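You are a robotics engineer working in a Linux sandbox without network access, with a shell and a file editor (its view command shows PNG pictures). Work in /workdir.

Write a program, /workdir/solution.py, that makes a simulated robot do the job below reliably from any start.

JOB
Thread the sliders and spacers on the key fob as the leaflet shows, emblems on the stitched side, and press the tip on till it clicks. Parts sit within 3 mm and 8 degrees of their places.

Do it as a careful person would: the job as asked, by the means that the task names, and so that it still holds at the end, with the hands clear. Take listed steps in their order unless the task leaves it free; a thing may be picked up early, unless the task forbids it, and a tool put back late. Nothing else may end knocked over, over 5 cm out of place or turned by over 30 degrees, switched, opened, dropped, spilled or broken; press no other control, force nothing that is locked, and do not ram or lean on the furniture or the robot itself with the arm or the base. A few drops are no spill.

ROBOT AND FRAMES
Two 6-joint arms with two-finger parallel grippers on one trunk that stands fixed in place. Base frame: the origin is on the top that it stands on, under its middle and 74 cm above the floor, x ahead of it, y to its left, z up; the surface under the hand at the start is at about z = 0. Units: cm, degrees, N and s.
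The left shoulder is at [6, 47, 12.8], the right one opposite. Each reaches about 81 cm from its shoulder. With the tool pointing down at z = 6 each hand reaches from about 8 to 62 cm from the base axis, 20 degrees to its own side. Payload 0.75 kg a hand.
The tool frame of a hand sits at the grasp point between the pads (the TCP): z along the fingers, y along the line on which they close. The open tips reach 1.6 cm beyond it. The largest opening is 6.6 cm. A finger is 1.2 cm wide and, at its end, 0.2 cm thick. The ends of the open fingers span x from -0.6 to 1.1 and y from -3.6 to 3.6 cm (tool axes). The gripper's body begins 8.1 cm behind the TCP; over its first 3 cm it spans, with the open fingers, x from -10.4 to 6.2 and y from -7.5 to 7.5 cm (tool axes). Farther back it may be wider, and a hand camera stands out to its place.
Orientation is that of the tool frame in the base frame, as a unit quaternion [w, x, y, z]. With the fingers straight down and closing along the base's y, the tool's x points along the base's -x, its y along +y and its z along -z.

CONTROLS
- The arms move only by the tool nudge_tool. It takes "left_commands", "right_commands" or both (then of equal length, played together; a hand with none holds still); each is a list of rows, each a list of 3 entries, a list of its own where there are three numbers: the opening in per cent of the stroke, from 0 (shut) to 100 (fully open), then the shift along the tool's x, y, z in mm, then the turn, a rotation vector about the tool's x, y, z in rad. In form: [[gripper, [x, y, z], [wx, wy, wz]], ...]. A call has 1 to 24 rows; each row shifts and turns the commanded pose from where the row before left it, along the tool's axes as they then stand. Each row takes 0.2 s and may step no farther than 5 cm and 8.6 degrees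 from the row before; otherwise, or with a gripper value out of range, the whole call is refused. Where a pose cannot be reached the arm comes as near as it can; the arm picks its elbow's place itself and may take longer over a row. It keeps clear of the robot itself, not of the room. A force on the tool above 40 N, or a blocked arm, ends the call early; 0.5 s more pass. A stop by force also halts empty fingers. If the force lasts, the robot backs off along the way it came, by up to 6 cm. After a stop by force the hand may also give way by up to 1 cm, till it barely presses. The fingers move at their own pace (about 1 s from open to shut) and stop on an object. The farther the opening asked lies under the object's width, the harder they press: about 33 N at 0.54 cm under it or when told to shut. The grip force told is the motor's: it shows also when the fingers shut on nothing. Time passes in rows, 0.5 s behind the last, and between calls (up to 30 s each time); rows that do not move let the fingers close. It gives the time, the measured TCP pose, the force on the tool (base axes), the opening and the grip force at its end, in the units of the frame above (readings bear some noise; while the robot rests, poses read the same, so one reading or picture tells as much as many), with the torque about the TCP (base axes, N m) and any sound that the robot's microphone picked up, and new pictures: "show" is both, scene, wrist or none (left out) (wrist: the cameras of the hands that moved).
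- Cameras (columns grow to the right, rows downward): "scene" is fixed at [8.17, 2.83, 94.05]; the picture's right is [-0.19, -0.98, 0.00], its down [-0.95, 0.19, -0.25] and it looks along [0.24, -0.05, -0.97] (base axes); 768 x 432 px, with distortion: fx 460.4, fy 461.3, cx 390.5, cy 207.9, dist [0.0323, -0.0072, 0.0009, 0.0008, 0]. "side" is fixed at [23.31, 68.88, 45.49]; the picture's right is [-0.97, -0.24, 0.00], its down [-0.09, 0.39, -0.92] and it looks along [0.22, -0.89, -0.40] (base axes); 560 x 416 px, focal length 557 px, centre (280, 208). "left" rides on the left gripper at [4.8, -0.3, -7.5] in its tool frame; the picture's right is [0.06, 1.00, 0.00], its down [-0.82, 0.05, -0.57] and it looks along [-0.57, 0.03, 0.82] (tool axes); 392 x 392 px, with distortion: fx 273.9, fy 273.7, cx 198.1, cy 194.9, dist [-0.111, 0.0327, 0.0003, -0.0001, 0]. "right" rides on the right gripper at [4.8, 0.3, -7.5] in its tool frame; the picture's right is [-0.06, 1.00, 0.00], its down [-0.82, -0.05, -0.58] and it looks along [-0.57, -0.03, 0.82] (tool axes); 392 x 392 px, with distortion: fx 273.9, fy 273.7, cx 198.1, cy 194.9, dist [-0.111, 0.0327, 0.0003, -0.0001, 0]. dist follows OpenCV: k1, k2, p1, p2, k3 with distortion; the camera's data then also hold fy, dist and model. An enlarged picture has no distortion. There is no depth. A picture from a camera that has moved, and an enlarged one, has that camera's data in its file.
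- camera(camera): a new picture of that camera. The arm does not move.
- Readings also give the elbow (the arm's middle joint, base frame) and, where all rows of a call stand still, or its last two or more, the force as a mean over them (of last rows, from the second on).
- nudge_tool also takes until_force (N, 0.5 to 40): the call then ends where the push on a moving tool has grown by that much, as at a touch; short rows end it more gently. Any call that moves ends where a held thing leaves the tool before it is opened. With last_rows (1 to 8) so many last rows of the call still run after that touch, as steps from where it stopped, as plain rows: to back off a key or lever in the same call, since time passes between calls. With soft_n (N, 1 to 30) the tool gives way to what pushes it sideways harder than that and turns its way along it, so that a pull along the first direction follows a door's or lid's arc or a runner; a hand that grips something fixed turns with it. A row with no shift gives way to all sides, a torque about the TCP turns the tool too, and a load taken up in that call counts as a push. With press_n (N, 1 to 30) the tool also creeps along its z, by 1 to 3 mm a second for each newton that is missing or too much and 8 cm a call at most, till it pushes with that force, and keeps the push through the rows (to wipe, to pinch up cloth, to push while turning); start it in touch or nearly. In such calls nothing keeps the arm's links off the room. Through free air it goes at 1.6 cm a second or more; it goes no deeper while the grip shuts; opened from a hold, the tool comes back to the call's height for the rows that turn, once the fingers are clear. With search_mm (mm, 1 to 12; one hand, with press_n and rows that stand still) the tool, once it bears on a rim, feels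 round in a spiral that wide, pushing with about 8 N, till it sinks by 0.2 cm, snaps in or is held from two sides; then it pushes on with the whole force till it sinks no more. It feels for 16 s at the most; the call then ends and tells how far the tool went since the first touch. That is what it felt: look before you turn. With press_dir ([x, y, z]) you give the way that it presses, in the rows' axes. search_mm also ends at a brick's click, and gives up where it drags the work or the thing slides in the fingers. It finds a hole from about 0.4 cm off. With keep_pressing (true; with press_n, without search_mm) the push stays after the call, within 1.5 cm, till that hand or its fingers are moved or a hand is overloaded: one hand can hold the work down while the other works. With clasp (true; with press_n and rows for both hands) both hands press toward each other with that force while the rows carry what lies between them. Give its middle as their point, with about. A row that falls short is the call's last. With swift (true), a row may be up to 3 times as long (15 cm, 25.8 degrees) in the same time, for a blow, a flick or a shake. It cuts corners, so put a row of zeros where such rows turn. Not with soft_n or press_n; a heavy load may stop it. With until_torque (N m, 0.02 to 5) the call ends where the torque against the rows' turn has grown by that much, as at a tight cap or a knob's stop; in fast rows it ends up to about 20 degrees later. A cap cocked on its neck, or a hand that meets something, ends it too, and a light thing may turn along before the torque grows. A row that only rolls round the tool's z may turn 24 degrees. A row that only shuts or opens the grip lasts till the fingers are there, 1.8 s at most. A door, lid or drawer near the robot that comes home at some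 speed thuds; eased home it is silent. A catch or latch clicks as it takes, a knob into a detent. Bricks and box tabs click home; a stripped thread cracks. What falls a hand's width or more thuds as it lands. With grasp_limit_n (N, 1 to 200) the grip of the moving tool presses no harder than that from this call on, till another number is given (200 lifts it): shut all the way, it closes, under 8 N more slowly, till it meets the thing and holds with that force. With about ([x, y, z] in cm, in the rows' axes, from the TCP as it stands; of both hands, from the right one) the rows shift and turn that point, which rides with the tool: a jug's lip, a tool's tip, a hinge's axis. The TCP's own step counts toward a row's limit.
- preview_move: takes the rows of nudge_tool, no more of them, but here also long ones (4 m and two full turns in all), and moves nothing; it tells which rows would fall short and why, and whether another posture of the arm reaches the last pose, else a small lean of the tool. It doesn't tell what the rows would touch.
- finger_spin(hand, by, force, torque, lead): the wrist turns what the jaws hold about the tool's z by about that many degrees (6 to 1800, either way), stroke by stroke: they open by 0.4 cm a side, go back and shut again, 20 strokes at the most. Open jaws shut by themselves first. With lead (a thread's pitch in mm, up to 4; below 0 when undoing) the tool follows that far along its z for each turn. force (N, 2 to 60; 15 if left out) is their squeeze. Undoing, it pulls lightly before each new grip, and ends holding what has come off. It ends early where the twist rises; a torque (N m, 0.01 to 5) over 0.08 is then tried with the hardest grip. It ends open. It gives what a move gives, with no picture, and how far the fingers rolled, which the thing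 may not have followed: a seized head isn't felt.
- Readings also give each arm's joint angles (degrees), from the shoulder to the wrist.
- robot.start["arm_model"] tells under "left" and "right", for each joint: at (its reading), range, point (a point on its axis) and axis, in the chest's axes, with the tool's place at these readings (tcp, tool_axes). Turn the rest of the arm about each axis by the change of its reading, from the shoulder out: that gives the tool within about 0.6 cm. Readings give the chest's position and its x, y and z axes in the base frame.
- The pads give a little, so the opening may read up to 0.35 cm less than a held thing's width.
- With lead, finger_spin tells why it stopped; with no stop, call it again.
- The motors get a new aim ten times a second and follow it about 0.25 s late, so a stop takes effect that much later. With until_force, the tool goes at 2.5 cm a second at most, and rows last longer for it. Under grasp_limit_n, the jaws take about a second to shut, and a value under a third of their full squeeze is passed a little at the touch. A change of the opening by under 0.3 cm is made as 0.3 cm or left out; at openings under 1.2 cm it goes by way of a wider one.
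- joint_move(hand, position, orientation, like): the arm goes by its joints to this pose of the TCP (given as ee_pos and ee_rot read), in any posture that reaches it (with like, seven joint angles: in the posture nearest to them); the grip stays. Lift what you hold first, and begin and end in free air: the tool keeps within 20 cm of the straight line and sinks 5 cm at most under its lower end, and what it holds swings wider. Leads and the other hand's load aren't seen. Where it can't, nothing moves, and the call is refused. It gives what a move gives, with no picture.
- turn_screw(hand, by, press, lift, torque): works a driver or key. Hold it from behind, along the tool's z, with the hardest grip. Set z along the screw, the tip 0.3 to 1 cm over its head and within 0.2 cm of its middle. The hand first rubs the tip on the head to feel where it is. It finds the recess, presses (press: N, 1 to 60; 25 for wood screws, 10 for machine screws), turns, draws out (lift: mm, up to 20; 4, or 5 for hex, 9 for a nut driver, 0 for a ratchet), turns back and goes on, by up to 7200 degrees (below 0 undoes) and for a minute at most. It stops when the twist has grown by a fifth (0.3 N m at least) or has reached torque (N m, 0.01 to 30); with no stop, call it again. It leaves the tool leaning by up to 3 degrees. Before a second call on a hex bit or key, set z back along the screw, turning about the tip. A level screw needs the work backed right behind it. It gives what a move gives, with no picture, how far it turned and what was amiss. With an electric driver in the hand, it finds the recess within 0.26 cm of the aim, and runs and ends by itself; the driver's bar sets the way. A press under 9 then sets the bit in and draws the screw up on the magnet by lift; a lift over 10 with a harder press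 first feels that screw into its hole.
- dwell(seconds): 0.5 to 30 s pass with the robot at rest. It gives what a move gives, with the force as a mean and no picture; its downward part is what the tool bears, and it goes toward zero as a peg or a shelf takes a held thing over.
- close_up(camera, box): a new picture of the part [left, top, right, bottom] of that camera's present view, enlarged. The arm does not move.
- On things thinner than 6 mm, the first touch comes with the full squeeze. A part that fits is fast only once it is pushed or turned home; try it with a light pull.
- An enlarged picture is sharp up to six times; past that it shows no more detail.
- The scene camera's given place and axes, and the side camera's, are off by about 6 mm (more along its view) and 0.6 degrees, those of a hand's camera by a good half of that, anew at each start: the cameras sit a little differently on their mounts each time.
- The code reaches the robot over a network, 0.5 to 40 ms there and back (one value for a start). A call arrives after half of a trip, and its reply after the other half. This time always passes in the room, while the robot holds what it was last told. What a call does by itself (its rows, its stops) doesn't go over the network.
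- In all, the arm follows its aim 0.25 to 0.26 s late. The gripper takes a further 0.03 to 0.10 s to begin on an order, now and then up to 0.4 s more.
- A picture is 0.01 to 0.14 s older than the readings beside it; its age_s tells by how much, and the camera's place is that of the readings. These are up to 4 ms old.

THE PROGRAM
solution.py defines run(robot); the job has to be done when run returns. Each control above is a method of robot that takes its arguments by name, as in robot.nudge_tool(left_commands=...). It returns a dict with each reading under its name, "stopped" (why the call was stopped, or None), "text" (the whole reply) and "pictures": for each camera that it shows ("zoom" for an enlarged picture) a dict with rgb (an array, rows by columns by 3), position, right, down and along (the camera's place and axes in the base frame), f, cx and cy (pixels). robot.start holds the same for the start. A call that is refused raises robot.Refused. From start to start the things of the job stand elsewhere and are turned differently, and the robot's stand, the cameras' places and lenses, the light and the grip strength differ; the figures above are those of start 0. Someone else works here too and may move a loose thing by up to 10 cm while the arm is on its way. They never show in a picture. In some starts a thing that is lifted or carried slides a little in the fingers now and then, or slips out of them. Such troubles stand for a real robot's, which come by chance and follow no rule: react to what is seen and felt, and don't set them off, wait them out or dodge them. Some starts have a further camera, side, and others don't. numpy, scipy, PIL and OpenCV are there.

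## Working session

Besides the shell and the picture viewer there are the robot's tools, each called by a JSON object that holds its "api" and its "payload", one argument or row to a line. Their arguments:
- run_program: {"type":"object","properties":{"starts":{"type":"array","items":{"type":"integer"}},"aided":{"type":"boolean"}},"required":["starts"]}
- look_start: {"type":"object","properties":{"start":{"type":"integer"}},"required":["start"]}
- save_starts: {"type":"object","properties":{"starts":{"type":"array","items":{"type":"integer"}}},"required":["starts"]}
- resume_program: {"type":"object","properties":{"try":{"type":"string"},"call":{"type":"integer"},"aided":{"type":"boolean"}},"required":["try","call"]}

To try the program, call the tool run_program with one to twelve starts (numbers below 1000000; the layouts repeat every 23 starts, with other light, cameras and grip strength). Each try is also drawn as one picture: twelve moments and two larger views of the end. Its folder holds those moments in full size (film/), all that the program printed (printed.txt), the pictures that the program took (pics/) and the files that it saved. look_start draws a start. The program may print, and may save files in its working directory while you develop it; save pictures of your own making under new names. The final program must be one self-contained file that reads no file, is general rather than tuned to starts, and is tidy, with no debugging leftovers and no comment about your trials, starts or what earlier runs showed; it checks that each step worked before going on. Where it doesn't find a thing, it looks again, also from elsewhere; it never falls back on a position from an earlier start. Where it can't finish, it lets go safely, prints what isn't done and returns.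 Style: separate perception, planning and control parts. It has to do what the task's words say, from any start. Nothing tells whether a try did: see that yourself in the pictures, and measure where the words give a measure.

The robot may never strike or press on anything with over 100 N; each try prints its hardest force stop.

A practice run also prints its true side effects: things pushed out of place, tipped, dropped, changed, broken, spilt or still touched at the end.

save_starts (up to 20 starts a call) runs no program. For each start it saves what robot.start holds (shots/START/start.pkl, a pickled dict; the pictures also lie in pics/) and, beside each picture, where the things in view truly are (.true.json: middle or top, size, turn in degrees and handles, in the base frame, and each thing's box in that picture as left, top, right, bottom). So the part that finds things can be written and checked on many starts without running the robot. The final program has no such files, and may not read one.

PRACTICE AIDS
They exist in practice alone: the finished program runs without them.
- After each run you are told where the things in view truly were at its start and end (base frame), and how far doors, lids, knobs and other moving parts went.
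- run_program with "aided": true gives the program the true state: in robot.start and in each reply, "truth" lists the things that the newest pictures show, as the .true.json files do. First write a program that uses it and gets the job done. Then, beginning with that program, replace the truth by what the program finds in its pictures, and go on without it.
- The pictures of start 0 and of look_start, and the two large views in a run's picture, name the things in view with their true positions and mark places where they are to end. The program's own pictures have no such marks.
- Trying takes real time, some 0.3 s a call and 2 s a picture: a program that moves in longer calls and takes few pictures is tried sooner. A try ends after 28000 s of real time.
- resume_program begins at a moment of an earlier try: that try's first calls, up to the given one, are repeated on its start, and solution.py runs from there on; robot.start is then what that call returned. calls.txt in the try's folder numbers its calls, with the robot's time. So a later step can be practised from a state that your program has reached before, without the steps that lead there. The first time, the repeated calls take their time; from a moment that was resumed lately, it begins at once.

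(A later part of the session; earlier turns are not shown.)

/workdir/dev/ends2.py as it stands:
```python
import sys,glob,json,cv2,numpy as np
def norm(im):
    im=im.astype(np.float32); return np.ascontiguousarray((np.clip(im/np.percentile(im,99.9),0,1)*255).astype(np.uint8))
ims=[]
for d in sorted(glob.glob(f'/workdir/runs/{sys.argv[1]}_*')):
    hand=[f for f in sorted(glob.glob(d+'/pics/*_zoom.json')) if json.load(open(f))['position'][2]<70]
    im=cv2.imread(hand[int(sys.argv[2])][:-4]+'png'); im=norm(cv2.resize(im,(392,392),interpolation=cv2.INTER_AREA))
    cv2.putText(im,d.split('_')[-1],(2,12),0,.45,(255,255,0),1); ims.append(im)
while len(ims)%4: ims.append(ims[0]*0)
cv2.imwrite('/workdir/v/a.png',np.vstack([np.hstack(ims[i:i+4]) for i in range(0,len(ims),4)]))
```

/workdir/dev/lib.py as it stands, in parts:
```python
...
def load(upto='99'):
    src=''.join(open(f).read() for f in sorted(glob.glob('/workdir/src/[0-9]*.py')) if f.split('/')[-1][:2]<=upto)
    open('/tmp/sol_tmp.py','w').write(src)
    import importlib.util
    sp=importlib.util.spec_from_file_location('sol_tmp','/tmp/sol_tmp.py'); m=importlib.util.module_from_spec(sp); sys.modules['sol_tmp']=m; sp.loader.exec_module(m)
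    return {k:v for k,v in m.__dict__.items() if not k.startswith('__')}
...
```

View /workdir/v/a.png

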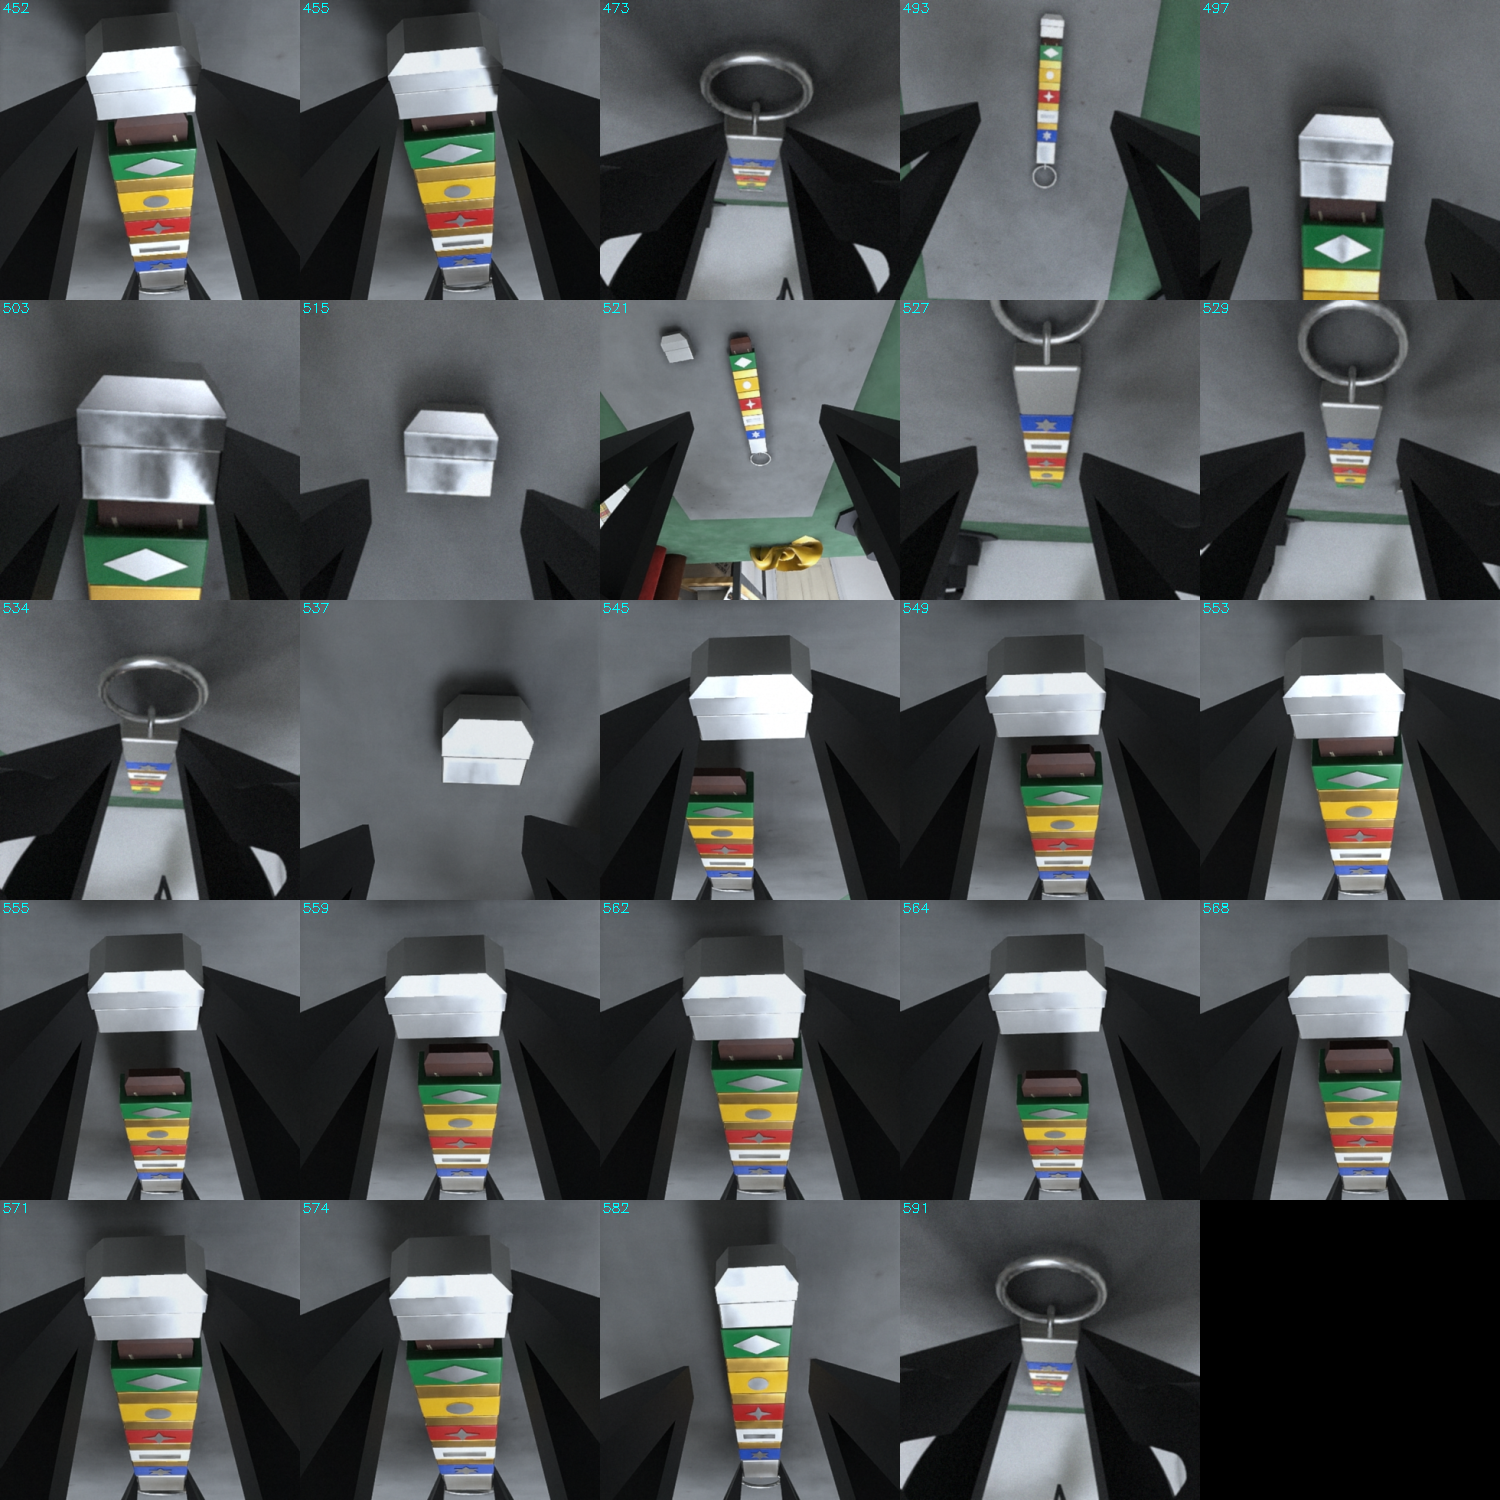

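{"api": "run_program", "payload": {
  "starts": [391,396,399,401,404,406,408,409,410,411,413,418],
  "aided": false
}}

```text
start 391: the program ran to its end; ended at 953 s after 641 calls; force stops 0; side effects: none; picture: runs/027_start391/film.png
truly, at the start (base frame, cm): slider key fob middle [32.5, -7.0, 2.0], turned 90.0 degrees; blue slider middle [51.1, -18.7, 0.6], turned -86.0 degrees; brass spacer middle [46.8, -6.9, 2.0], turned 166.0 degrees; white slider middle [40.7, -9.3, 2.0], turned 59.0 degrees; brass spacer middle [50.9, -13.3, 0.4], turned -75.0 degrees; red slider middle [45.5, -11.4, 2.0], turned -171.0 degrees; brass spacer middle [28.2, 16.5, 2.0], turned 102.0 degrees; yellow slider middle [41.3, 8.4, 2.0], turned -55.0 degrees; brass spacer middle [40.9, 0.5, 2.0], turned 64.0 degrees; green slider middle [25.1, 8.9, 2.0], turned -66.0 degrees; silver strap tip middle [29.0, -25.5, 2.0], turned -90.0 degrees; key fob board middle [35.5, -8.5, 0.7], turned -90.0 degrees; key fob leaflet middle [64.8, -3.1, 13.3], turned -90.0 degrees; yellow duster middle [31.2, 45.9, 2.3], its own corners [[42.1, 48.5, 0.2], [32.7, 46.9, 0.1], [23.5, 36.8, 0.1], [33.2, 48.8, 6.2]], 20% lying open
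truly, at the end (base frame, cm): slider key fob middle [32.8, -7.3, 2.0], turned 174.0 degrees; blue slider middle [32.8, -5.5, 2.0], turned -89.0 degrees; brass spacer middle [32.9, -13.2, 2.0], turned -89.0 degrees; white slider middle [32.8, -7.7, 2.0], turned 91.0 degrees; brass spacer middle [32.8, -6.6, 2.0], turned -89.0 degrees; red slider middle [32.8, -9.9, 2.0], turned -89.0 degrees; brass spacer middle [32.8, -11.0, 2.0], turned -89.0 degrees; yellow slider middle [32.8, -12.1, 2.0], turned -89.0 degrees; brass spacer middle [32.8, -8.8, 2.0], turned 91.0 degrees; green slider middle [32.9, -14.3, 2.0], turned -89.0 degrees; silver strap tip middle [32.9, -16.2, 2.0], turned -81.0 degrees; yellow duster middle [31.2, 45.9, 2.3], its own corners [[42.1, 48.5, 0.2], [32.7, 46.9, 0.1], [23.5, 36.8, 0.1], [33.2, 48.8, 6.2]], 20% lying open; rolled hide middle [71.0, 51.5, 17.0], turned 130.0 degrees; rolled hide middle [72.5, 40.5, 13.5], turned 130.0 degrees; key fob board middle [35.5, -8.5, 0.7], turned -90.0 degrees
Looking again, as the brass spacer is not where it was.
Done: all parts are on the fob, and the tip has clicked.

start 396: the program ran to its end; ended at 778 s after 512 calls; force stops 0; side effects: none; picture: runs/027_start396/film.png
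truly, at the start (base frame, cm): slider key fob middle [32.5, -7.0, 2.0], turned 90.0 degrees; blue slider middle [45.2, -23.7, 2.0], turned 17.0 degrees; brass spacer middle [51.2, 11.3, 0.4], turned -166.0 degrees; white slider middle [42.1, -19.0, 2.0], turned -68.0 degrees; brass spacer middle [50.6, 2.2, 0.6], turned 176.0 degrees; red slider middle [37.5, -26.4, 2.0], turned 165.0 degrees; brass spacer middle [34.6, 12.7, 2.0], turned 147.0 degrees; yellow slider middle [51.2, -11.6, 0.6], turned -44.0 degrees; brass spacer middle [41.5, -11.6, 2.0], turned -64.0 degrees; green slider middle [34.2, 18.6, 2.0], turned -93.0 degrees; silver strap tip middle [29.0, -25.5, 2.0], turned -90.0 degrees; key fob board middle [35.5, -8.5, 0.7], turned -90.0 degrees; yellow duster middle [31.2, 45.9, 2.3], its own corners [[42.1, 48.5, 0.2], [32.7, 46.8, 0.1], [23.5, 36.8, 0.1], [33.3, 48.8, 6.2]], 20% lying open; key fob leaflet middle [66.9, -9.4, 13.3], turned -90.0 degrees
truly, at the end (base frame, cm): slider key fob middle [32.9, -7.2, 2.0], turned -131.0 degrees; blue slider middle [32.9, -5.4, 2.0], turned 92.0 degrees; brass spacer middle [32.9, -6.5, 2.0], turned -88.0 degrees; white slider middle [32.9, -7.6, 2.0], turned -88.0 degrees; brass spacer middle [33.0, -10.9, 2.0], turned -88.0 degrees; red slider middle [32.9, -9.8, 2.0], turned -88.0 degrees; brass spacer middle [32.9, -8.7, 2.0], turned 92.0 degrees; yellow slider middle [33.0, -12.0, 2.0], turned 92.0 degrees; brass spacer middle [33.0, -13.1, 2.0], turned -88.0 degrees; green slider middle [33.0, -14.2, 2.0], turned -88.0 degrees; silver strap tip middle [33.1, -16.1, 2.0], turned -83.0 degrees; yellow duster middle [31.2, 45.9, 2.3], its own corners [[42.1, 48.5, 0.2], [32.7, 46.8, 0.1],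 [23.5, 36.8, 0.1], [33.3, 48.8, 6.2]], 20% lying open; rolled hide middle [71.0, 51.5, 17.0], turned 130.0 degrees; rolled hide middle [72.5, 40.5, 13.5], turned 130.0 degrees; key fob board middle [35.5, -8.5, 0.7], turned -90.0 degrees
Done: all parts are on the fob, and the tip has clicked.

start 399: the program ran to its end; ended at 703 s after 475 calls; force stops 0; side effects: none; picture: runs/027_start399/film.png
truly, at the start (base frame, cm): slider key fob middle [32.0, 6.2, 2.0], turned 89.0 degrees; blue slider middle [39.7, 9.2, 2.0], turned -11.0 degrees; brass spacer middle [47.9, 9.1, 2.0], turned -152.0 degrees; white slider middle [43.1, 19.7, 2.0], turned 163.0 degrees; brass spacer middle [42.1, -2.1, 2.0], turned -106.0 degrees; red slider middle [36.5, -0.2, 2.0], turned 47.0 degrees; brass spacer middle [35.0, 34.5, 2.0], turned 115.0 degrees; yellow slider middle [47.4, -6.6, 2.0], turned 175.0 degrees; brass spacer middle [42.6, 0.6, 2.0], turned -81.0 degrees; green slider middle [31.1, 25.9, 2.0], turned -154.0 degrees; silver strap tip middle [28.1, -12.2, 2.0], turned -92.0 degrees; key fob board middle [35.0, 4.6, 0.7], turned -92.0 degrees; key fob leaflet middle [62.2, 13.2, 13.3], turned -92.0 degrees; yellow duster middle [31.2, 60.9, 2.3], its own corners [[42.1, 63.5, 0.2], [32.7, 61.9, 0.1], [23.5, 51.8, 0.1], [33.2, 63.8, 6.2]], 20% lying open; rolled hide middle [72.5, 55.5, 13.5], turned 130.0 degrees
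truly, at the end (base frame, cm): slider key fob middle [32.2, 6.1, 2.0], turned -125.0 degrees; blue slider middle [32.2, 7.9, 2.0], turned -91.0 degrees; brass spacer middle [32.0, 0.2, 2.0], turned -91.0 degrees; white slider middle [32.2, 5.7, 2.0], turned 89.0 degrees; brass spacer middle [32.2, 6.8, 2.0], turned -91.0 degrees; red slider middle [32.1, 3.5, 2.0], turned 89.0 degrees; brass spacer middle [32.1, 4.6, 2.0], turned 89.0 degrees; yellow slider middle [32.0, 1.3, 2.0], turned -91.0 degrees; brass spacer middle [32.1, 2.4, 2.0], turned -92.0 degrees; green slider middle [32.0, -0.9, 2.0], turned -91.0 degrees; silver strap tip middle [32.0, -2.8, 2.0], turned -44.0 degrees; yellow duster middle [31.2, 60.9, 2.3], its own corners [[42.1, 63.5, 0.2], [32.7, 61.9, 0.1], [23.5, 51.8, 0.1], [33.2, 63.8, 6.2]], 20% lying open; key fob leaflet middle [62.2, 13.2, 13.3], turned -92.0 degrees; rolled hide middle [72.5, 55.5, 13.5], turned 130.0 degrees; edge gum pot middle [71.5, -52.5, 4.2], turned -105.0 degrees; key fob board middle [35.0, 4.6, 0.7], turned -92.0 degrees
Done: all parts are on the fob, and the tip has clicked.

start 401: the program ran to its end; ended at 720 s after 469 calls; force stops 0; side effects: none; picture: runs/027_start401/film.png
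truly, at the start (base frame, cm): slider key fob middle [31.0, -0.3, 2.0], turned 87.0 degrees; blue slider middle [43.2, 8.6, 2.0], turned 175.0 degrees; brass spacer middle [41.6, -11.2, 2.0], turned 69.0 degrees; white slider middle [36.0, 1.1, 2.0], turned -26.0 degrees; brass spacer middle [43.7, -17.8, 2.0], turned -57.0 degrees; red slider middle [39.7, -14.5, 2.0], turned -104.0 degrees; brass spacer middle [34.1, 13.3, 2.0], turned -73.0 degrees; yellow slider middle [40.2, 1.9, 2.0], turned 109.0 degrees; brass spacer middle [45.0, -4.2, 2.0], turned 115.0 degrees; green slider middle [26.5, 21.5, 2.0], turned -39.0 degrees; silver strap tip middle [26.4, -18.6, 2.0], turned -93.0 degrees; key fob board middle [33.9, -2.0, 0.7], turned -93.0 degrees; key fob leaflet middle [66.1, -2.6, 13.3], turned -93.0 degrees
truly, at the end (base frame, cm): slider key fob middle [31.6, -0.5, 2.0], turned -79.0 degrees; blue slider middle [31.7, 1.3, 2.0], turned -92.0 degrees; brass spacer middle [31.5, -2.0, 2.0], turned 87.0 degrees; white slider middle [31.6, -0.9, 2.0], turned -92.0 degrees; brass spacer middle [31.3, -6.4, 2.0], turned -94.0 degrees; red slider middle [31.5, -3.1, 2.0], turned -93.0 degrees; brass spacer middle [31.6, 0.2, 2.0], turned 88.0 degrees; yellow slider middle [31.4, -5.3, 2.0], turned 87.0 degrees; brass spacer middle [31.4, -4.2, 2.0], turned 87.0 degrees; green slider middle [31.3, -7.5, 2.0], turned -93.0 degrees; silver strap tip middle [31.2, -9.4, 2.0], turned -152.0 degrees; yellow duster middle [31.2, 50.9, 2.3], its own corners [[42.1, 53.5, 0.2], [32.7, 51.8, 0.1], [23.5, 41.8, 0.1], [33.3, 53.8, 6.2]], 20% lying open; rolled hide middle [72.5, 45.5, 13.5], turned 130.0 degrees; rolled hide middle [71.0, 56.5, 17.0], turned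 130.0 degrees; edge gum pot middle [71.5, -62.5, 4.2], turned -105.0 degrees; key fob board middle [33.9, -2.0, 0.7], turned -93.0 degrees
Done: all parts are on the fob, and the tip has clicked.

start 404: the program ran to its end; ended at 801 s after 510 calls; force stops 0; side effects: none; picture: runs/027_start404/film.png
truly, at the start (base frame, cm): slider key fob middle [32.5, 3.0, 2.0], turned 90.0 degrees; blue slider middle [38.2, -3.1, 2.0], turned -53.0 degrees; brass spacer middle [49.4, 7.2, 2.0], turned -170.0 degrees; white slider middle [39.2, -12.9, 2.0], turned -140.0 degrees; brass spacer middle [50.7, -15.9, 1.2], turned -90.0 degrees; red slider middle [51.0, -12.6, 0.6], turned 18.0 degrees; brass spacer middle [28.2, 22.9, 2.0], turned -11.0 degrees; yellow slider middle [42.4, -4.1, 2.0], turned 125.0 degrees; brass spacer middle [45.5, -19.8, 2.0], turned -52.0 degrees; green slider middle [28.9, 28.8, 2.0], turned 110.0 degrees; silver strap tip middle [29.0, -15.5, 2.0], turned -90.0 degrees; key fob board middle [35.5, 1.5, 0.7], turned -90.0 degrees; key fob leaflet middle [65.5, -6.4, 13.3], turned -96.0 degrees
truly, at the end (base frame, cm): slider key fob middle [32.6, 2.8, 2.0], turned -141.0 degrees; blue slider middle [32.6, 4.6, 2.0], turned -90.0 degrees; brass spacer middle [32.6, -3.1, 2.0], turned 90.0 degrees; white slider middle [32.6, 2.4, 2.0], turned -90.0 degrees; brass spacer middle [32.6, 3.5, 2.0], turned -90.0 degrees; red slider middle [32.6, 0.2, 2.0], turned 90.0 degrees; brass spacer middle [32.6, 1.3, 2.0], turned -90.0 degrees; yellow slider middle [32.6, -2.0, 2.0], turned 90.0 degrees; brass spacer middle [32.6, -0.9, 2.0], turned 90.0 degrees; green slider middle [32.6, -4.3, 2.0], turned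 -90.0 degrees; silver strap tip middle [32.6, -6.1, 2.0], turned -52.0 degrees; yellow duster middle [31.2, 55.9, 2.3], its own corners [[42.1, 58.5, 0.2], [32.7, 56.9, 0.1], [23.5, 46.8, 0.1], [33.2, 58.8, 6.2]], 20% lying open; rolled hide middle [72.5, 50.5, 13.5], turned 130.0 degrees; rolled hide middle [71.0, 61.5, 17.0], turned 130.0 degrees; edge gum pot middle [71.5, -57.5, 4.2], turned -105.0 degrees; key fob board middle [35.5, 1.5, 0.7], turned -90.0 degrees
Done: all parts are on the fob, and the tip has clicked.

start 406: the program ran to its end; ended at 692 s after 443 calls; force stops 0; side effects: none; picture: runs/027_start406/film.png
truly, at the start (base frame, cm): slider key fob middle [32.5, -7.0, 2.0], turned 90.0 degrees; blue slider middle [37.0, -30.4, 2.0], turned 162.0 degrees; brass spacer middle [37.5, 2.7, 2.0], turned -5.0 degrees; white slider middle [40.4, -16.0, 2.0], turned 167.0 degrees; brass spacer middle [38.0, -11.3, 2.0], turned 163.0 degrees; red slider middle [50.4, -29.4, 1.2], turned -90.0 degrees; brass spacer middle [30.0, 17.8, 2.0], turned -169.0 degrees; yellow slider middle [46.3, -11.8, 2.0], turned -179.0 degrees; brass spacer middle [45.5, -6.5, 2.0], turned -89.0 degrees; green slider middle [36.8, 13.7, 2.0], turned -31.0 degrees; silver strap tip middle [29.0, -25.5, 2.0], turned -90.0 degrees; key fob board middle [35.5, -8.5, 0.7], turned -90.0 degrees; yellow duster middle [31.2, 45.9, 2.3], its own corners [[42.1, 48.5, 0.2], [32.7, 46.9, 0.1], [23.5, 36.8, 0.1], [33.2, 48.8, 6.2]], 20% lying open; key fob leaflet middle [65.6, -5.4, 13.3], turned -91.0 degrees
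truly, at the end (base frame, cm): slider key fob middle [32.8, -7.1, 2.0], turned -67.0 degrees; blue slider middle [32.8, -5.4, 2.0], turned -90.0 degrees; brass spacer middle [32.8, -8.7, 2.0], turned 90.0 degrees; white slider middle [32.8, -7.6, 2.0], turned 90.0 degrees; brass spacer middle [32.9, -13.1, 2.0], turned 91.0 degrees; red slider middle [32.8, -9.8, 2.0], turned -90.0 degrees; brass spacer middle [32.8, -6.5, 2.0], turned 90.0 degrees; yellow slider middle [32.8, -12.0, 2.0], turned -90.0 degrees; brass spacer middle [32.8, -10.9, 2.0], turned -90.0 degrees; green slider middle [32.9, -14.3, 2.0], turned -89.0 degrees; silver strap tip middle [32.9, -16.0, 2.0], turned -114.0 degrees; yellow duster middle [31.2, 45.9, 2.3], its own corners [[42.1, 48.5, 0.2], [32.7, 46.9, 0.1], [23.5, 36.8, 0.1], [33.2, 48.8, 6.2]], 20% lying open; rolled hide middle [71.0, 51.5, 17.0], turned 130.0 degrees; rolled hide middle [72.5, 40.5, 13.5], turned 130.0 degrees; key fob board middle [35.5, -8.5, 0.7], turned -90.0 degrees
Done: all parts are on the fob, and the tip has clicked.

start 408: the program ran to its end; ended at 902 s after 599 calls; force stops 0; side effects: none; picture: runs/027_start408/film.png
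truly, at the start (base frame, cm): slider key fob middle [31.4, 3.3, 2.0], turned 89.0 degrees; blue slider middle [37.0, -6.7, 2.0], turned -76.0 degrees; brass spacer middle [51.4, 7.8, 0.6], turned 1.0 degrees; white slider middle [38.3, 13.8, 2.0], turned -114.0 degrees; brass spacer middle [47.6, 13.3, 2.0], turned 73.0 degrees; red slider middle [42.0, -0.8, 2.0], turned -168.0 degrees; brass spacer middle [34.2, 19.1, 2.0], turned -113.0 degrees; yellow slider middle [49.3, -2.8, 0.6], turned 9.0 degrees; brass spacer middle [36.0, 10.2, 2.0], turned -160.0 degrees; green slider middle [34.2, 24.1, 2.0], turned 154.0 degrees; silver strap tip middle [27.6, -15.1, 2.0], turned -91.0 degrees; key fob board middle [34.4, 1.8, 0.7], turned -91.0 degrees; key fob leaflet middle [65.7, -8.4, 13.3], turned -85.0 degrees; yellow duster middle [31.2, 55.9, 2.3], its own corners [[42.1, 58.5, 0.2], [32.7, 56.9, 0.1], [23.5, 46.8, 0.1], [33.2, 58.8, 6.2]], 20% lying open
truly, at the end (base frame, cm): slider key fob middle [31.4, 3.2, 2.0], turned -141.0 degrees; blue slider middle [31.4, 4.9, 2.0], turned -89.0 degrees; brass spacer middle [31.4, -0.6, 2.0], turned -89.0 degrees; white slider middle [31.5, 2.7, 2.0], turned -89.0 degrees; brass spacer middle [31.4, 1.6, 2.0], turned 91.0 degrees; red slider middle [31.4, 0.5, 2.0], turned -89.0 degrees; brass spacer middle [31.4, 3.8, 2.0], turned 91.0 degrees; yellow slider middle [31.4, -1.7, 2.0], turned 90.0 degrees; brass spacer middle [31.4, -2.8, 2.0], turned -90.0 degrees; green slider middle [31.4, -3.9, 2.0], turned -91.0 degrees; silver strap tip middle [31.4, -5.7, 2.0], turned -69.0 degrees; yellow duster middle [31.2, 55.9, 2.3], its own corners [[42.1, 58.5, 0.2], [32.7, 56.9, 0.1], [23.5, 46.8, 0.1],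 [33.2, 58.8, 6.2]], 20% lying open; rolled hide middle [72.5, 50.5, 13.5], turned 130.0 degrees; rolled hide middle [71.0, 61.5, 17.0], turned 130.0 degrees; edge gum pot middle [71.5, -57.5, 4.2], turned -105.0 degrees; key fob board middle [34.4, 1.8, 0.7], turned -91.0 degrees
Looking again, as the yellow slider is not where it was.
Done: all parts are on the fob, and the tip has clicked.

start 409: the program ran to its end; ended at 908 s after 599 calls; force stops 0; side effects: none; picture: runs/027_start409/film.png
truly, at the start (base frame, cm): slider key fob middle [32.3, -5.0, 2.0], turned 91.0 degrees; blue slider middle [48.9, 3.1, 2.0], turned 49.0 degrees; brass spacer middle [45.9, -11.0, 2.0], turned 148.0 degrees; white slider middle [40.5, -6.9, 2.0], turned 123.0 degrees; brass spacer middle [43.1, 0.7, 2.0], turned 131.0 degrees; red slider middle [39.5, 3.1, 2.0], turned 17.0 degrees; brass spacer middle [33.6, 18.7, 2.0], turned -107.0 degrees; yellow slider middle [48.1, -22.5, 2.0], turned -61.0 degrees; brass spacer middle [50.2, -3.3, 0.4], turned 172.0 degrees; green slider middle [28.5, 20.8, 2.0], turned 115.0 degrees; silver strap tip middle [29.0, -23.6, 2.0], turned -89.0 degrees; key fob board middle [35.3, -6.5, 0.7], turned -89.0 degrees; key fob leaflet middle [62.5, -18.9, 13.3], turned -92.0 degrees; yellow duster middle [31.2, 45.9, 2.3], its own corners [[42.1, 48.5, 0.2], [32.7, 46.8, 0.1], [23.5, 36.8, 0.1], [33.3, 48.8, 6.2]], 20% lying open
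truly, at the end (base frame, cm): slider key fob middle [32.4, -4.9, 2.0], turned -42.0 degrees; blue slider middle [32.4, -3.1, 2.0], turned 91.0 degrees; brass spacer middle [32.4, -10.8, 2.0], turned 90.0 degrees; white slider middle [32.4, -5.3, 2.0], turned 90.0 degrees; brass spacer middle [32.4, -8.6, 2.0], turned 90.0 degrees; red slider middle [32.4, -7.5, 2.0], turned -90.0 degrees; brass spacer middle [32.4, -6.4, 2.0], turned -90.0 degrees; yellow slider middle [32.4, -9.7, 2.0], turned 90.0 degrees; brass spacer middle [32.4, -4.2, 2.0], turned 91.0 degrees; green slider middle [32.4, -11.9, 2.0], turned -90.0 degrees; silver strap tip middle [32.5, -13.8, 2.0], turned -102.0 degrees; yellow duster middle [31.2, 45.9, 2.3], its own corners [[42.1, 48.5, 0.2], [32.7, 46.8, 0.1], [23.5, 36.8, 0.1], [33.3, 48.8, 6.2]], 20% lying open; key fob leaflet middle [62.5, -18.9, 13.3], turned -92.0 degrees; rolled hide middle [71.0, 51.5, 17.0], turned 130.0 degrees; rolled hide middle [72.5, 40.5, 13.5], turned 130.0 degrees; key fob board middle [35.3, -6.5, 0.7], turned -89.0 degrees
Looking again, as the brass spacer is not where it was.
Looking again, as a move ended early (stopped in row 3 (right hand): the held thing left the tool; the commanded pose is now the measured one).
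Done: all parts are on the fob, and the tip has clicked.

start 410: the program ran to its end; ended at 767 s after 494 calls; force stops 0; side effects: none; picture: runs/027_start410/film.png
truly, at the start (base frame, cm): slider key fob middle [31.7, 11.3, 2.0], turned 90.0 degrees; blue slider middle [51.5, -0.6, 0.6], turned 160.0 degrees; brass spacer middle [47.2, 16.5, 2.0], turned -20.0 degrees; white slider middle [49.9, 27.6, 1.2], turned -92.0 degrees; brass spacer middle [41.6, -10.8, 2.0], turned 75.0 degrees; red slider middle [41.6, -3.4, 2.0], turned -30.0 degrees; brass spacer middle [28.3, 31.6, 2.0], turned -134.0 degrees; yellow slider middle [36.9, -6.3, 2.0], turned 144.0 degrees; brass spacer middle [46.4, 12.5, 2.0], turned 6.0 degrees; green slider middle [33.9, 35.3, 2.0], turned -121.0 degrees; silver strap tip middle [28.3, -7.2, 2.0], turned -90.0 degrees; key fob board middle [34.7, 9.9, 0.7], turned -90.0 degrees; key fob leaflet middle [65.7, 5.1, 13.3], turned -85.0 degrees
truly, at the end (base frame, cm): slider key fob middle [32.1, 11.3, 2.0], turned -107.0 degrees; blue slider middle [32.0, 13.1, 2.0], turned -89.0 degrees; brass spacer middle [32.1, 7.6, 2.0], turned -89.0 degrees; white slider middle [32.0, 10.9, 2.0], turned -89.0 degrees; brass spacer middle [32.1, 9.8, 2.0], turned 91.0 degrees; red slider middle [32.1, 8.7, 2.0], turned 91.0 degrees; brass spacer middle [32.1, 5.4, 2.0], turned -89.0 degrees; yellow slider middle [32.1, 6.5, 2.0], turned -89.0 degrees; brass spacer middle [32.0, 12.0, 2.0], turned 91.0 degrees; green slider middle [32.2, 4.3, 2.0], turned 91.0 degrees; silver strap tip middle [32.2, 2.4, 2.0], turned -32.0 degrees; yellow duster middle [31.2, 60.9, 2.3], its own corners [[42.1,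 63.5, 0.2], [32.7, 61.9, 0.1], [23.5, 51.8, 0.1], [33.2, 63.8, 6.2]], 20% lying open; key fob board middle [34.7, 9.9, 0.7], turned -90.0 degrees; rolled hide middle [72.5, 55.5, 13.5], turned 130.0 degrees; edge gum pot middle [71.5, -52.5, 4.2], turned -105.0 degrees; rolled hide middle [71.0, 66.5, 17.0], turned 130.0 degrees
Done: all parts are on the fob, and the tip has clicked.

start 411: the program ran to its end; ended at 813 s after 541 calls; force stops 0; side effects: none; picture: runs/027_start411/film.png
truly, at the start (base frame, cm): slider key fob middle [31.3, 9.3, 2.0], turned 89.0 degrees; blue slider middle [41.1, -0.8, 2.0], turned 71.0 degrees; brass spacer middle [38.0, 27.3, 2.0], turned -171.0 degrees; white slider middle [43.5, 9.8, 2.0], turned 155.0 degrees; brass spacer middle [39.1, 15.5, 2.0], turned -144.0 degrees; red slider middle [51.0, -12.9, 0.6], turned -169.0 degrees; brass spacer middle [28.9, 34.6, 2.0], turned -1.0 degrees; yellow slider middle [36.6, 4.3, 2.0], turned -6.0 degrees; brass spacer middle [43.5, -7.8, 2.0], turned -150.0 degrees; green slider middle [25.2, 32.6, 2.0], turned -39.0 degrees; silver strap tip middle [27.5, -9.2, 2.0], turned -91.0 degrees; key fob board middle [34.3, 7.8, 0.7], turned -91.0 degrees; key fob leaflet middle [67.6, 11.0, 13.3], turned -88.0 degrees
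truly, at the end (base frame, cm): slider key fob middle [31.4, 9.1, 2.0], turned -126.0 degrees; blue slider middle [31.3, 10.9, 2.0], turned 90.0 degrees; brass spacer middle [31.4, 7.6, 2.0], turned 90.0 degrees; white slider middle [31.3, 8.7, 2.0], turned 90.0 degrees; brass spacer middle [31.4, 5.4, 2.0], turned -89.0 degrees; red slider middle [31.4, 6.5, 2.0], turned -89.0 degrees; brass spacer middle [31.4, 3.2, 2.0], turned -89.0 degrees; yellow slider middle [31.4, 4.3, 2.0], turned 91.0 degrees; brass spacer middle [31.3, 9.8, 2.0], turned -90.0 degrees; green slider middle [31.4, 2.1, 2.0], turned -89.0 degrees; silver strap tip middle [31.4, 0.2, 2.0], turned -51.0 degrees; yellow duster middle [31.2, 60.9, 2.3], its own corners [[42.1, 63.5, 0.2], [32.7, 61.8, 0.1], [23.5, 51.8, 0.1], [33.3, 63.8, 6.2]], 20% lying open; key fob board middle [34.3, 7.8, 0.7], turned -91.0 degrees; rolled hide middle [72.5, 55.5, 13.5], turned 130.0 degrees; edge gum pot middle [71.5, -52.5, 4.2], turned -105.0 degrees; rolled hide middle [71.0, 66.5, 17.0], turned 130.0 degrees
Done: all parts are on the fob, and the tip has clicked.

start 413: the program ran to its end; ended at 867 s after 558 calls; force stops 0; side effects: none; picture: runs/027_start413/film.png
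truly, at the start (base frame, cm): slider key fob middle [32.6, 14.0, 2.0], turned 90.0 degrees; blue slider middle [50.7, 5.1, 0.6], turned -10.0 degrees; brass spacer middle [47.9, 21.9, 2.0], turned 65.0 degrees; white slider middle [37.1, 18.1, 2.0], turned 1.0 degrees; brass spacer middle [46.1, -2.5, 2.0], turned 151.0 degrees; red slider middle [47.9, -7.5, 2.0], turned -106.0 degrees; brass spacer middle [29.8, 36.2, 2.0], turned -12.0 degrees; yellow slider middle [38.0, 32.7, 2.0], turned 26.0 degrees; brass spacer middle [37.4, -2.7, 2.0], turned 11.0 degrees; green slider middle [35.7, 37.0, 2.0], turned -73.0 degrees; silver strap tip middle [29.2, -4.5, 2.0], turned -90.0 degrees; key fob board middle [35.6, 12.6, 0.7], turned -90.0 degrees; key fob leaflet middle [66.1, 18.7, 13.3], turned -86.0 degrees; yellow duster middle [31.2, 65.9, 2.3], its own corners [[42.1, 68.5, 0.2], [32.7, 66.9, 0.1], [23.5, 56.8, 0.1], [33.2, 68.8, 6.2]], 20% lying open
truly, at the end (base frame, cm): slider key fob middle [32.8, 13.9, 2.0], turned -114.0 degrees; blue slider middle [32.7, 15.7, 2.0], turned -90.0 degrees; brass spacer middle [32.7, 14.6, 2.0], turned 90.0 degrees; white slider middle [32.7, 13.5, 2.0], turned 90.0 degrees; brass spacer middle [32.7, 10.2, 2.0], turned 90.0 degrees; red slider middle [32.7, 11.3, 2.0], turned -90.0 degrees; brass spacer middle [32.8, 8.0, 2.0], turned -90.0 degrees; yellow slider middle [32.8, 9.1, 2.0], turned -90.0 degrees; brass spacer middle [32.7, 12.4, 2.0], turned 90.0 degrees; green slider middle [32.8, 6.9, 2.0], turned -90.0 degrees; silver strap tip middle [32.8, 5.0, 2.0], turned -37.0 degrees; yellow duster middle [31.2, 65.9, 2.3], its own corners [[42.1, 68.5, 0.2], [32.7, 66.9, 0.1], [23.5, 56.8, 0.1],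 [33.2, 68.8, 6.2]], 20% lying open; key fob board middle [35.6, 12.6, 0.7], turned -90.0 degrees; key fob leaflet middle [66.1, 18.7, 13.3], turned -86.0 degrees; edge gum pot middle [71.5, -47.5, 4.2], turned -105.0 degrees; rolled hide middle [72.5, 60.5, 13.5], turned 130.0 degrees
Looking again, as the brass spacer is not where it was.
Done: all parts are on the fob, and the tip has clicked.

start 418: the program ran to its end; ended at 774 s after 505 calls; force stops 0; side effects: none; picture: runs/027_start418/film.png
truly, at the start (base frame, cm): slider key fob middle [32.4, 3.4, 2.0], turned 88.0 degrees; blue slider middle [46.9, -7.6, 2.0], turned 149.0 degrees; brass spacer middle [45.3, -14.5, 2.0], turned 25.0 degrees; white slider middle [51.3, 9.6, 1.2], turned -76.0 degrees; brass spacer middle [41.9, -1.4, 2.0], turned -49.0 degrees; red slider middle [51.4, 16.1, 0.7], turned 32.0 degrees; brass spacer middle [34.7, 29.4, 2.0], turned 73.0 degrees; yellow slider middle [45.5, -2.6, 2.0], turned -169.0 degrees; brass spacer middle [38.6, 3.8, 2.0], turned 38.0 degrees; green slider middle [31.7, 24.4, 2.0], turned -126.0 degrees; silver strap tip middle [28.3, -15.0, 2.0], turned -92.0 degrees; key fob board middle [35.3, 1.8, 0.7], turned -92.0 degrees; key fob leaflet middle [65.9, -0.4, 13.3], turned -93.0 degrees
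truly, at the end (base frame, cm): slider key fob middle [32.6, 3.1, 2.0], turned -61.0 degrees; blue slider middle [32.6, 4.8, 2.0], turned -92.0 degrees; brass spacer middle [32.6, 3.7, 2.0], turned 88.0 degrees; white slider middle [32.5, 2.6, 2.0], turned -92.0 degrees; brass spacer middle [32.4, -2.9, 2.0], turned -92.0 degrees; red slider middle [32.5, 0.4, 2.0], turned 88.0 degrees; brass spacer middle [32.5, 1.5, 2.0], turned 88.0 degrees; yellow slider middle [32.4, -1.8, 2.0], turned -92.0 degrees; brass spacer middle [32.4, -0.7, 2.0], turned 88.0 degrees; green slider middle [32.3, -4.0, 2.0], turned -92.0 degrees; silver strap tip middle [32.3, -5.8, 2.0], turned -123.0 degrees; rolled hide middle [71.0, 61.5, 17.0], turned 130.0 degrees; edge gum pot middle [71.5, -57.5, 4.2], turned -105.0 degrees
Done: all parts are on the fob, and the tip has clicked.
```

```bash
cd /workdir && python3 dev/ends2.py 027 -2 && cat > /tmp/st2.py <<'E'
import glob,json,cv2,numpy as np
def norm(im):
    im=im.astype(np.float32); return np.ascontiguousarray((np.clip(im/np.percentile(im,99.9),0,1)**.8*255).astype(np.uint8))
ims=[]
for d in sorted(glob.glob('/workdir/runs/027_*')):
    hand=[f for f in sorted(glob.glob(d+'/pics/*_zoom.json')) if json.load(open(f))['position'][2]<70]
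    im=norm(cv2.resize(cv2.imread(hand[-38][:-4]+'png'),(250,250),interpolation=cv2.INTER_AREA))
    cv2.putText(im,d.split('_')[-1],(2,12),0,.45,(255,255,0),1); ims.append(im)
fs=sorted(glob.glob('/workdir/runs/027_start409/pics/*_zoom.json'))
sc=[json.load(open(f))['position'][2]>70 for f in fs]
i=[i for i in range(1,len(fs)) if sc[i] and not sc[i-1]][-2]
after=[j for j in range(i,len(fs)) if not sc[j]]
for j in [i-3,i-2,i-1,i,after[0],after[1]]:
    im=cv2.imread(fs[j][:-4]+'png'); im=im[60:380,220:540] if j==i else im
    im=norm(cv2.resize(im,(250,250),interpolation=cv2.INTER_AREA)); cv2.putText(im,'409 slip '+fs[j].split('/')[-1][:3],(2,12),0,.45,(0,255,255),1); ims.append(im)
cv2.imwrite('/workdir/v/b.png',np.vstack([np.hstack(ims[i:i+6]) for i in range(0,18,6)]))
E
python3 /tmp/st2.py; cmp solution.py runs/027_start418/solution.py && cmp solution.py runs/026_start369/solution.py && echo same; grep -n "open(\|pickle\|truth\|imwrite\|print(" solution.py; grep -n "#" solution.py | grep -v "# ====\|# ----"
```

```text
same
2591:        print("Not done:", ", ".join(kind.name for kind in self.remaining) or "the last check")
2600:                    print("Done: all parts are on the fob, and the tip has clicked.")
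2603:                print(f"Looking again, as {trouble}.")
289:# The fob has its origin at the end of the strap, x toward the head and the stitches toward z.
445:# The hand, in the tool frame. PAD is the middle of the line on which the finger ends bear, and
446:# SIGHT is the direction in which the hand's camera sees it.
1364:#
1365:# A hand leans about the line on which it closes. With a positive lean its camera is low. The
1366:# station is where both arms have the most room to work on the strap's end.
```

View /workdir/v/a.png

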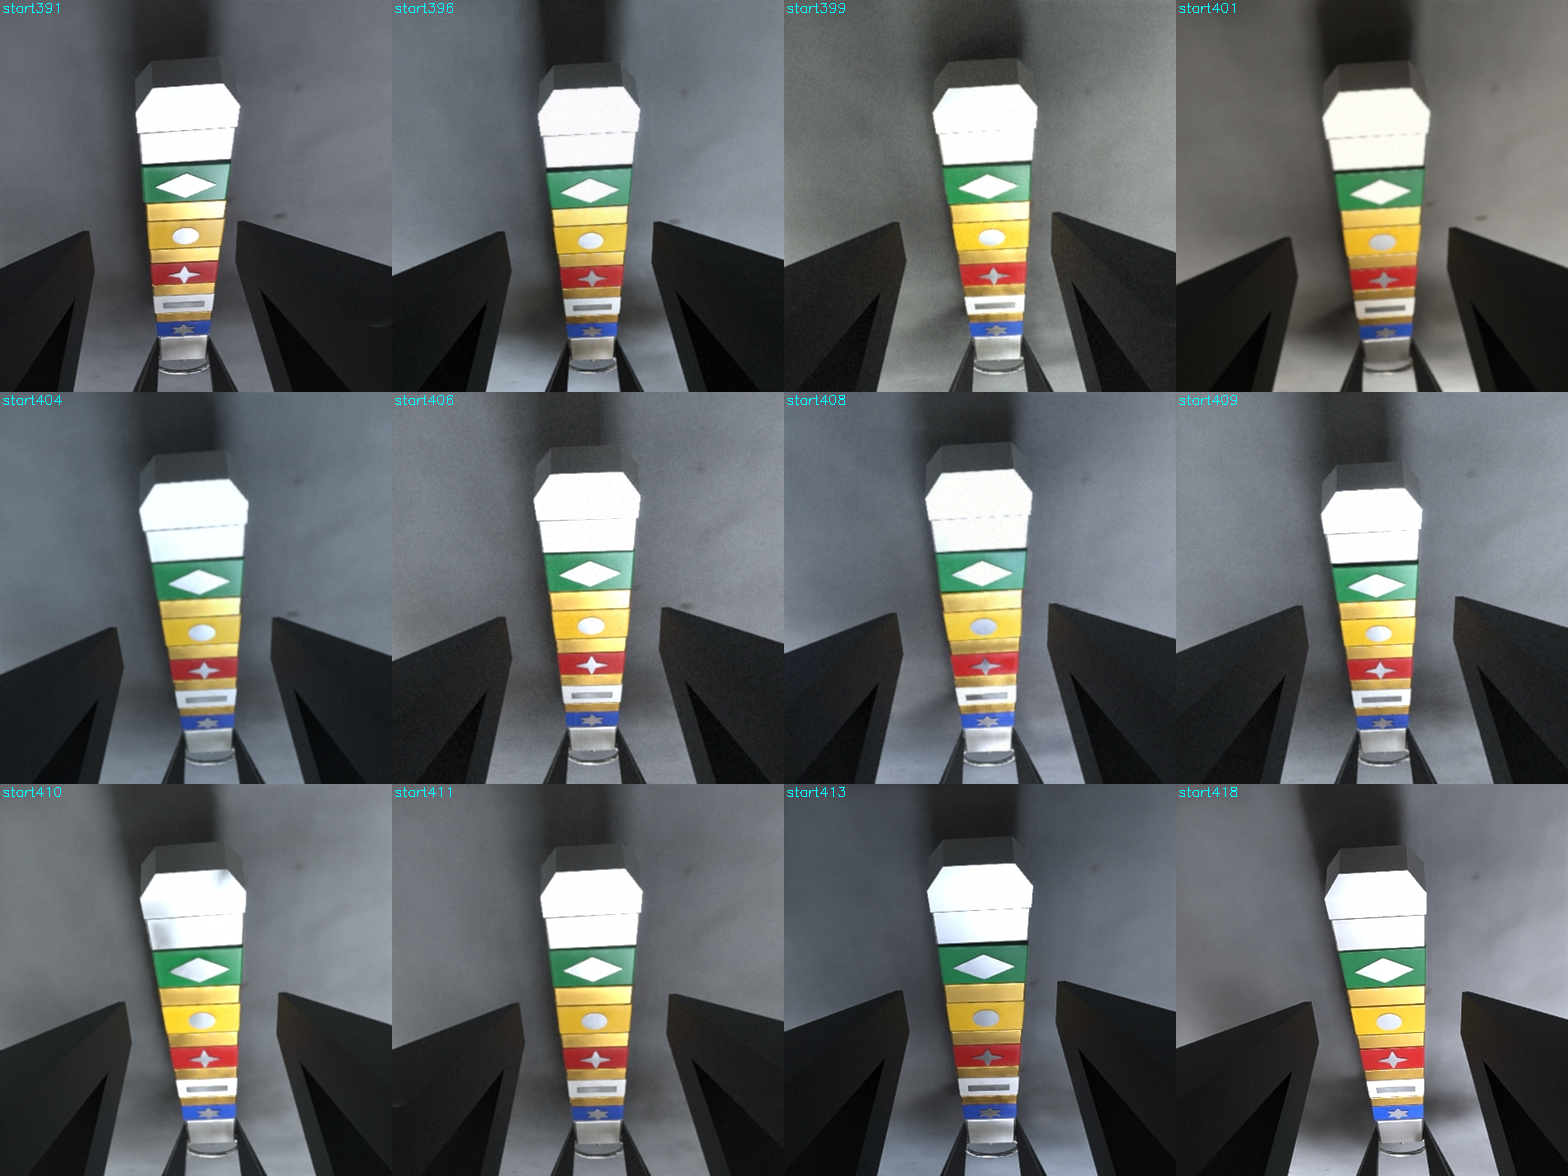

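View /workdir/v/b.png

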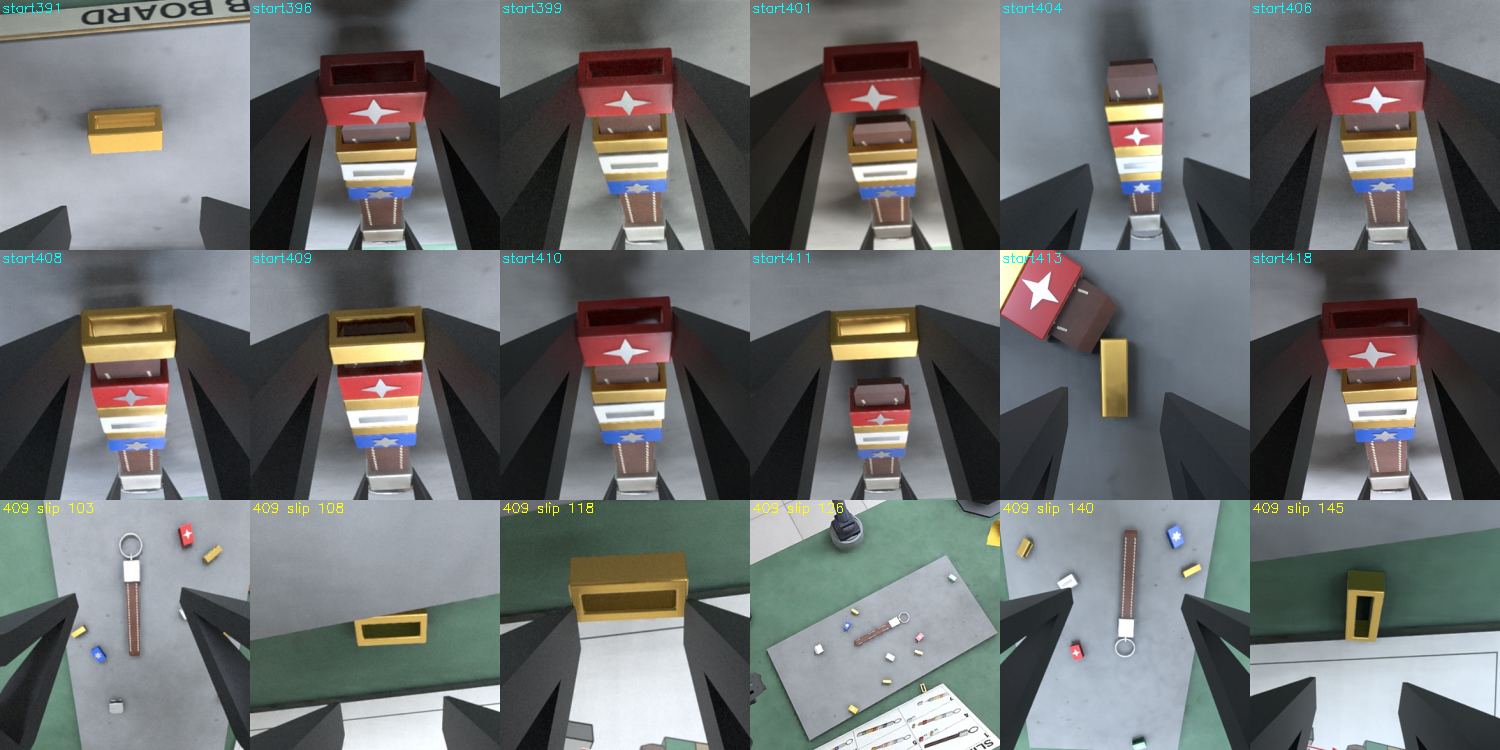

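```bash
cd /workdir && python3 - <<'E'
import glob,json,cv2,numpy as np
hand=[f for f in sorted(glob.glob('runs/027_start391/pics/*_zoom.json')) if json.load(open(f))['position'][2]<70]
cv2.imwrite('v/a.png',np.hstack([cv2.resize(cv2.imread(hand[i][:-4]+'png'),(280,280),interpolation=cv2.INTER_AREA) for i in (-36,-30,-18,-12)]))
E
grep -h "Looking again" runs/02[67]_*/printed.txt | cut -c1-110 | sort | uniq -c
```

```text
      1 Looking again, as a move ended early (stopped in row 2 (right hand): the held thing left the tool; the command
      1 Looking again, as a move ended early (stopped in row 3 (left hand): the held thing left the tool; the commande
      1 Looking again, as a move ended early (stopped in row 3 (right hand): the held thing left the tool; the command
      4 Looking again, as the brass spacer is not where it was.
      2 Looking again, as the yellow slider is not where it was.
```

View /workdir/v/a.png

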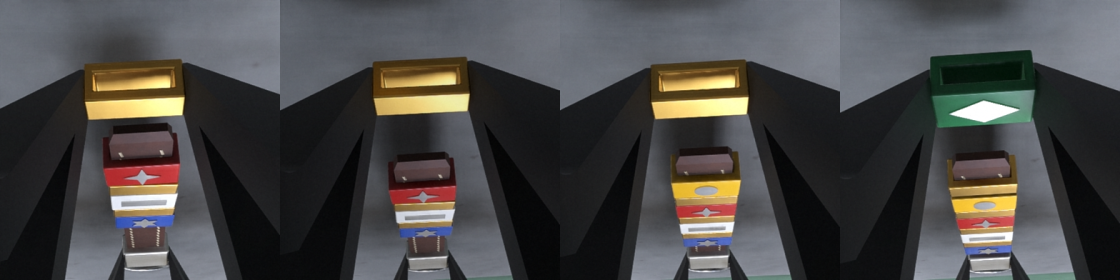

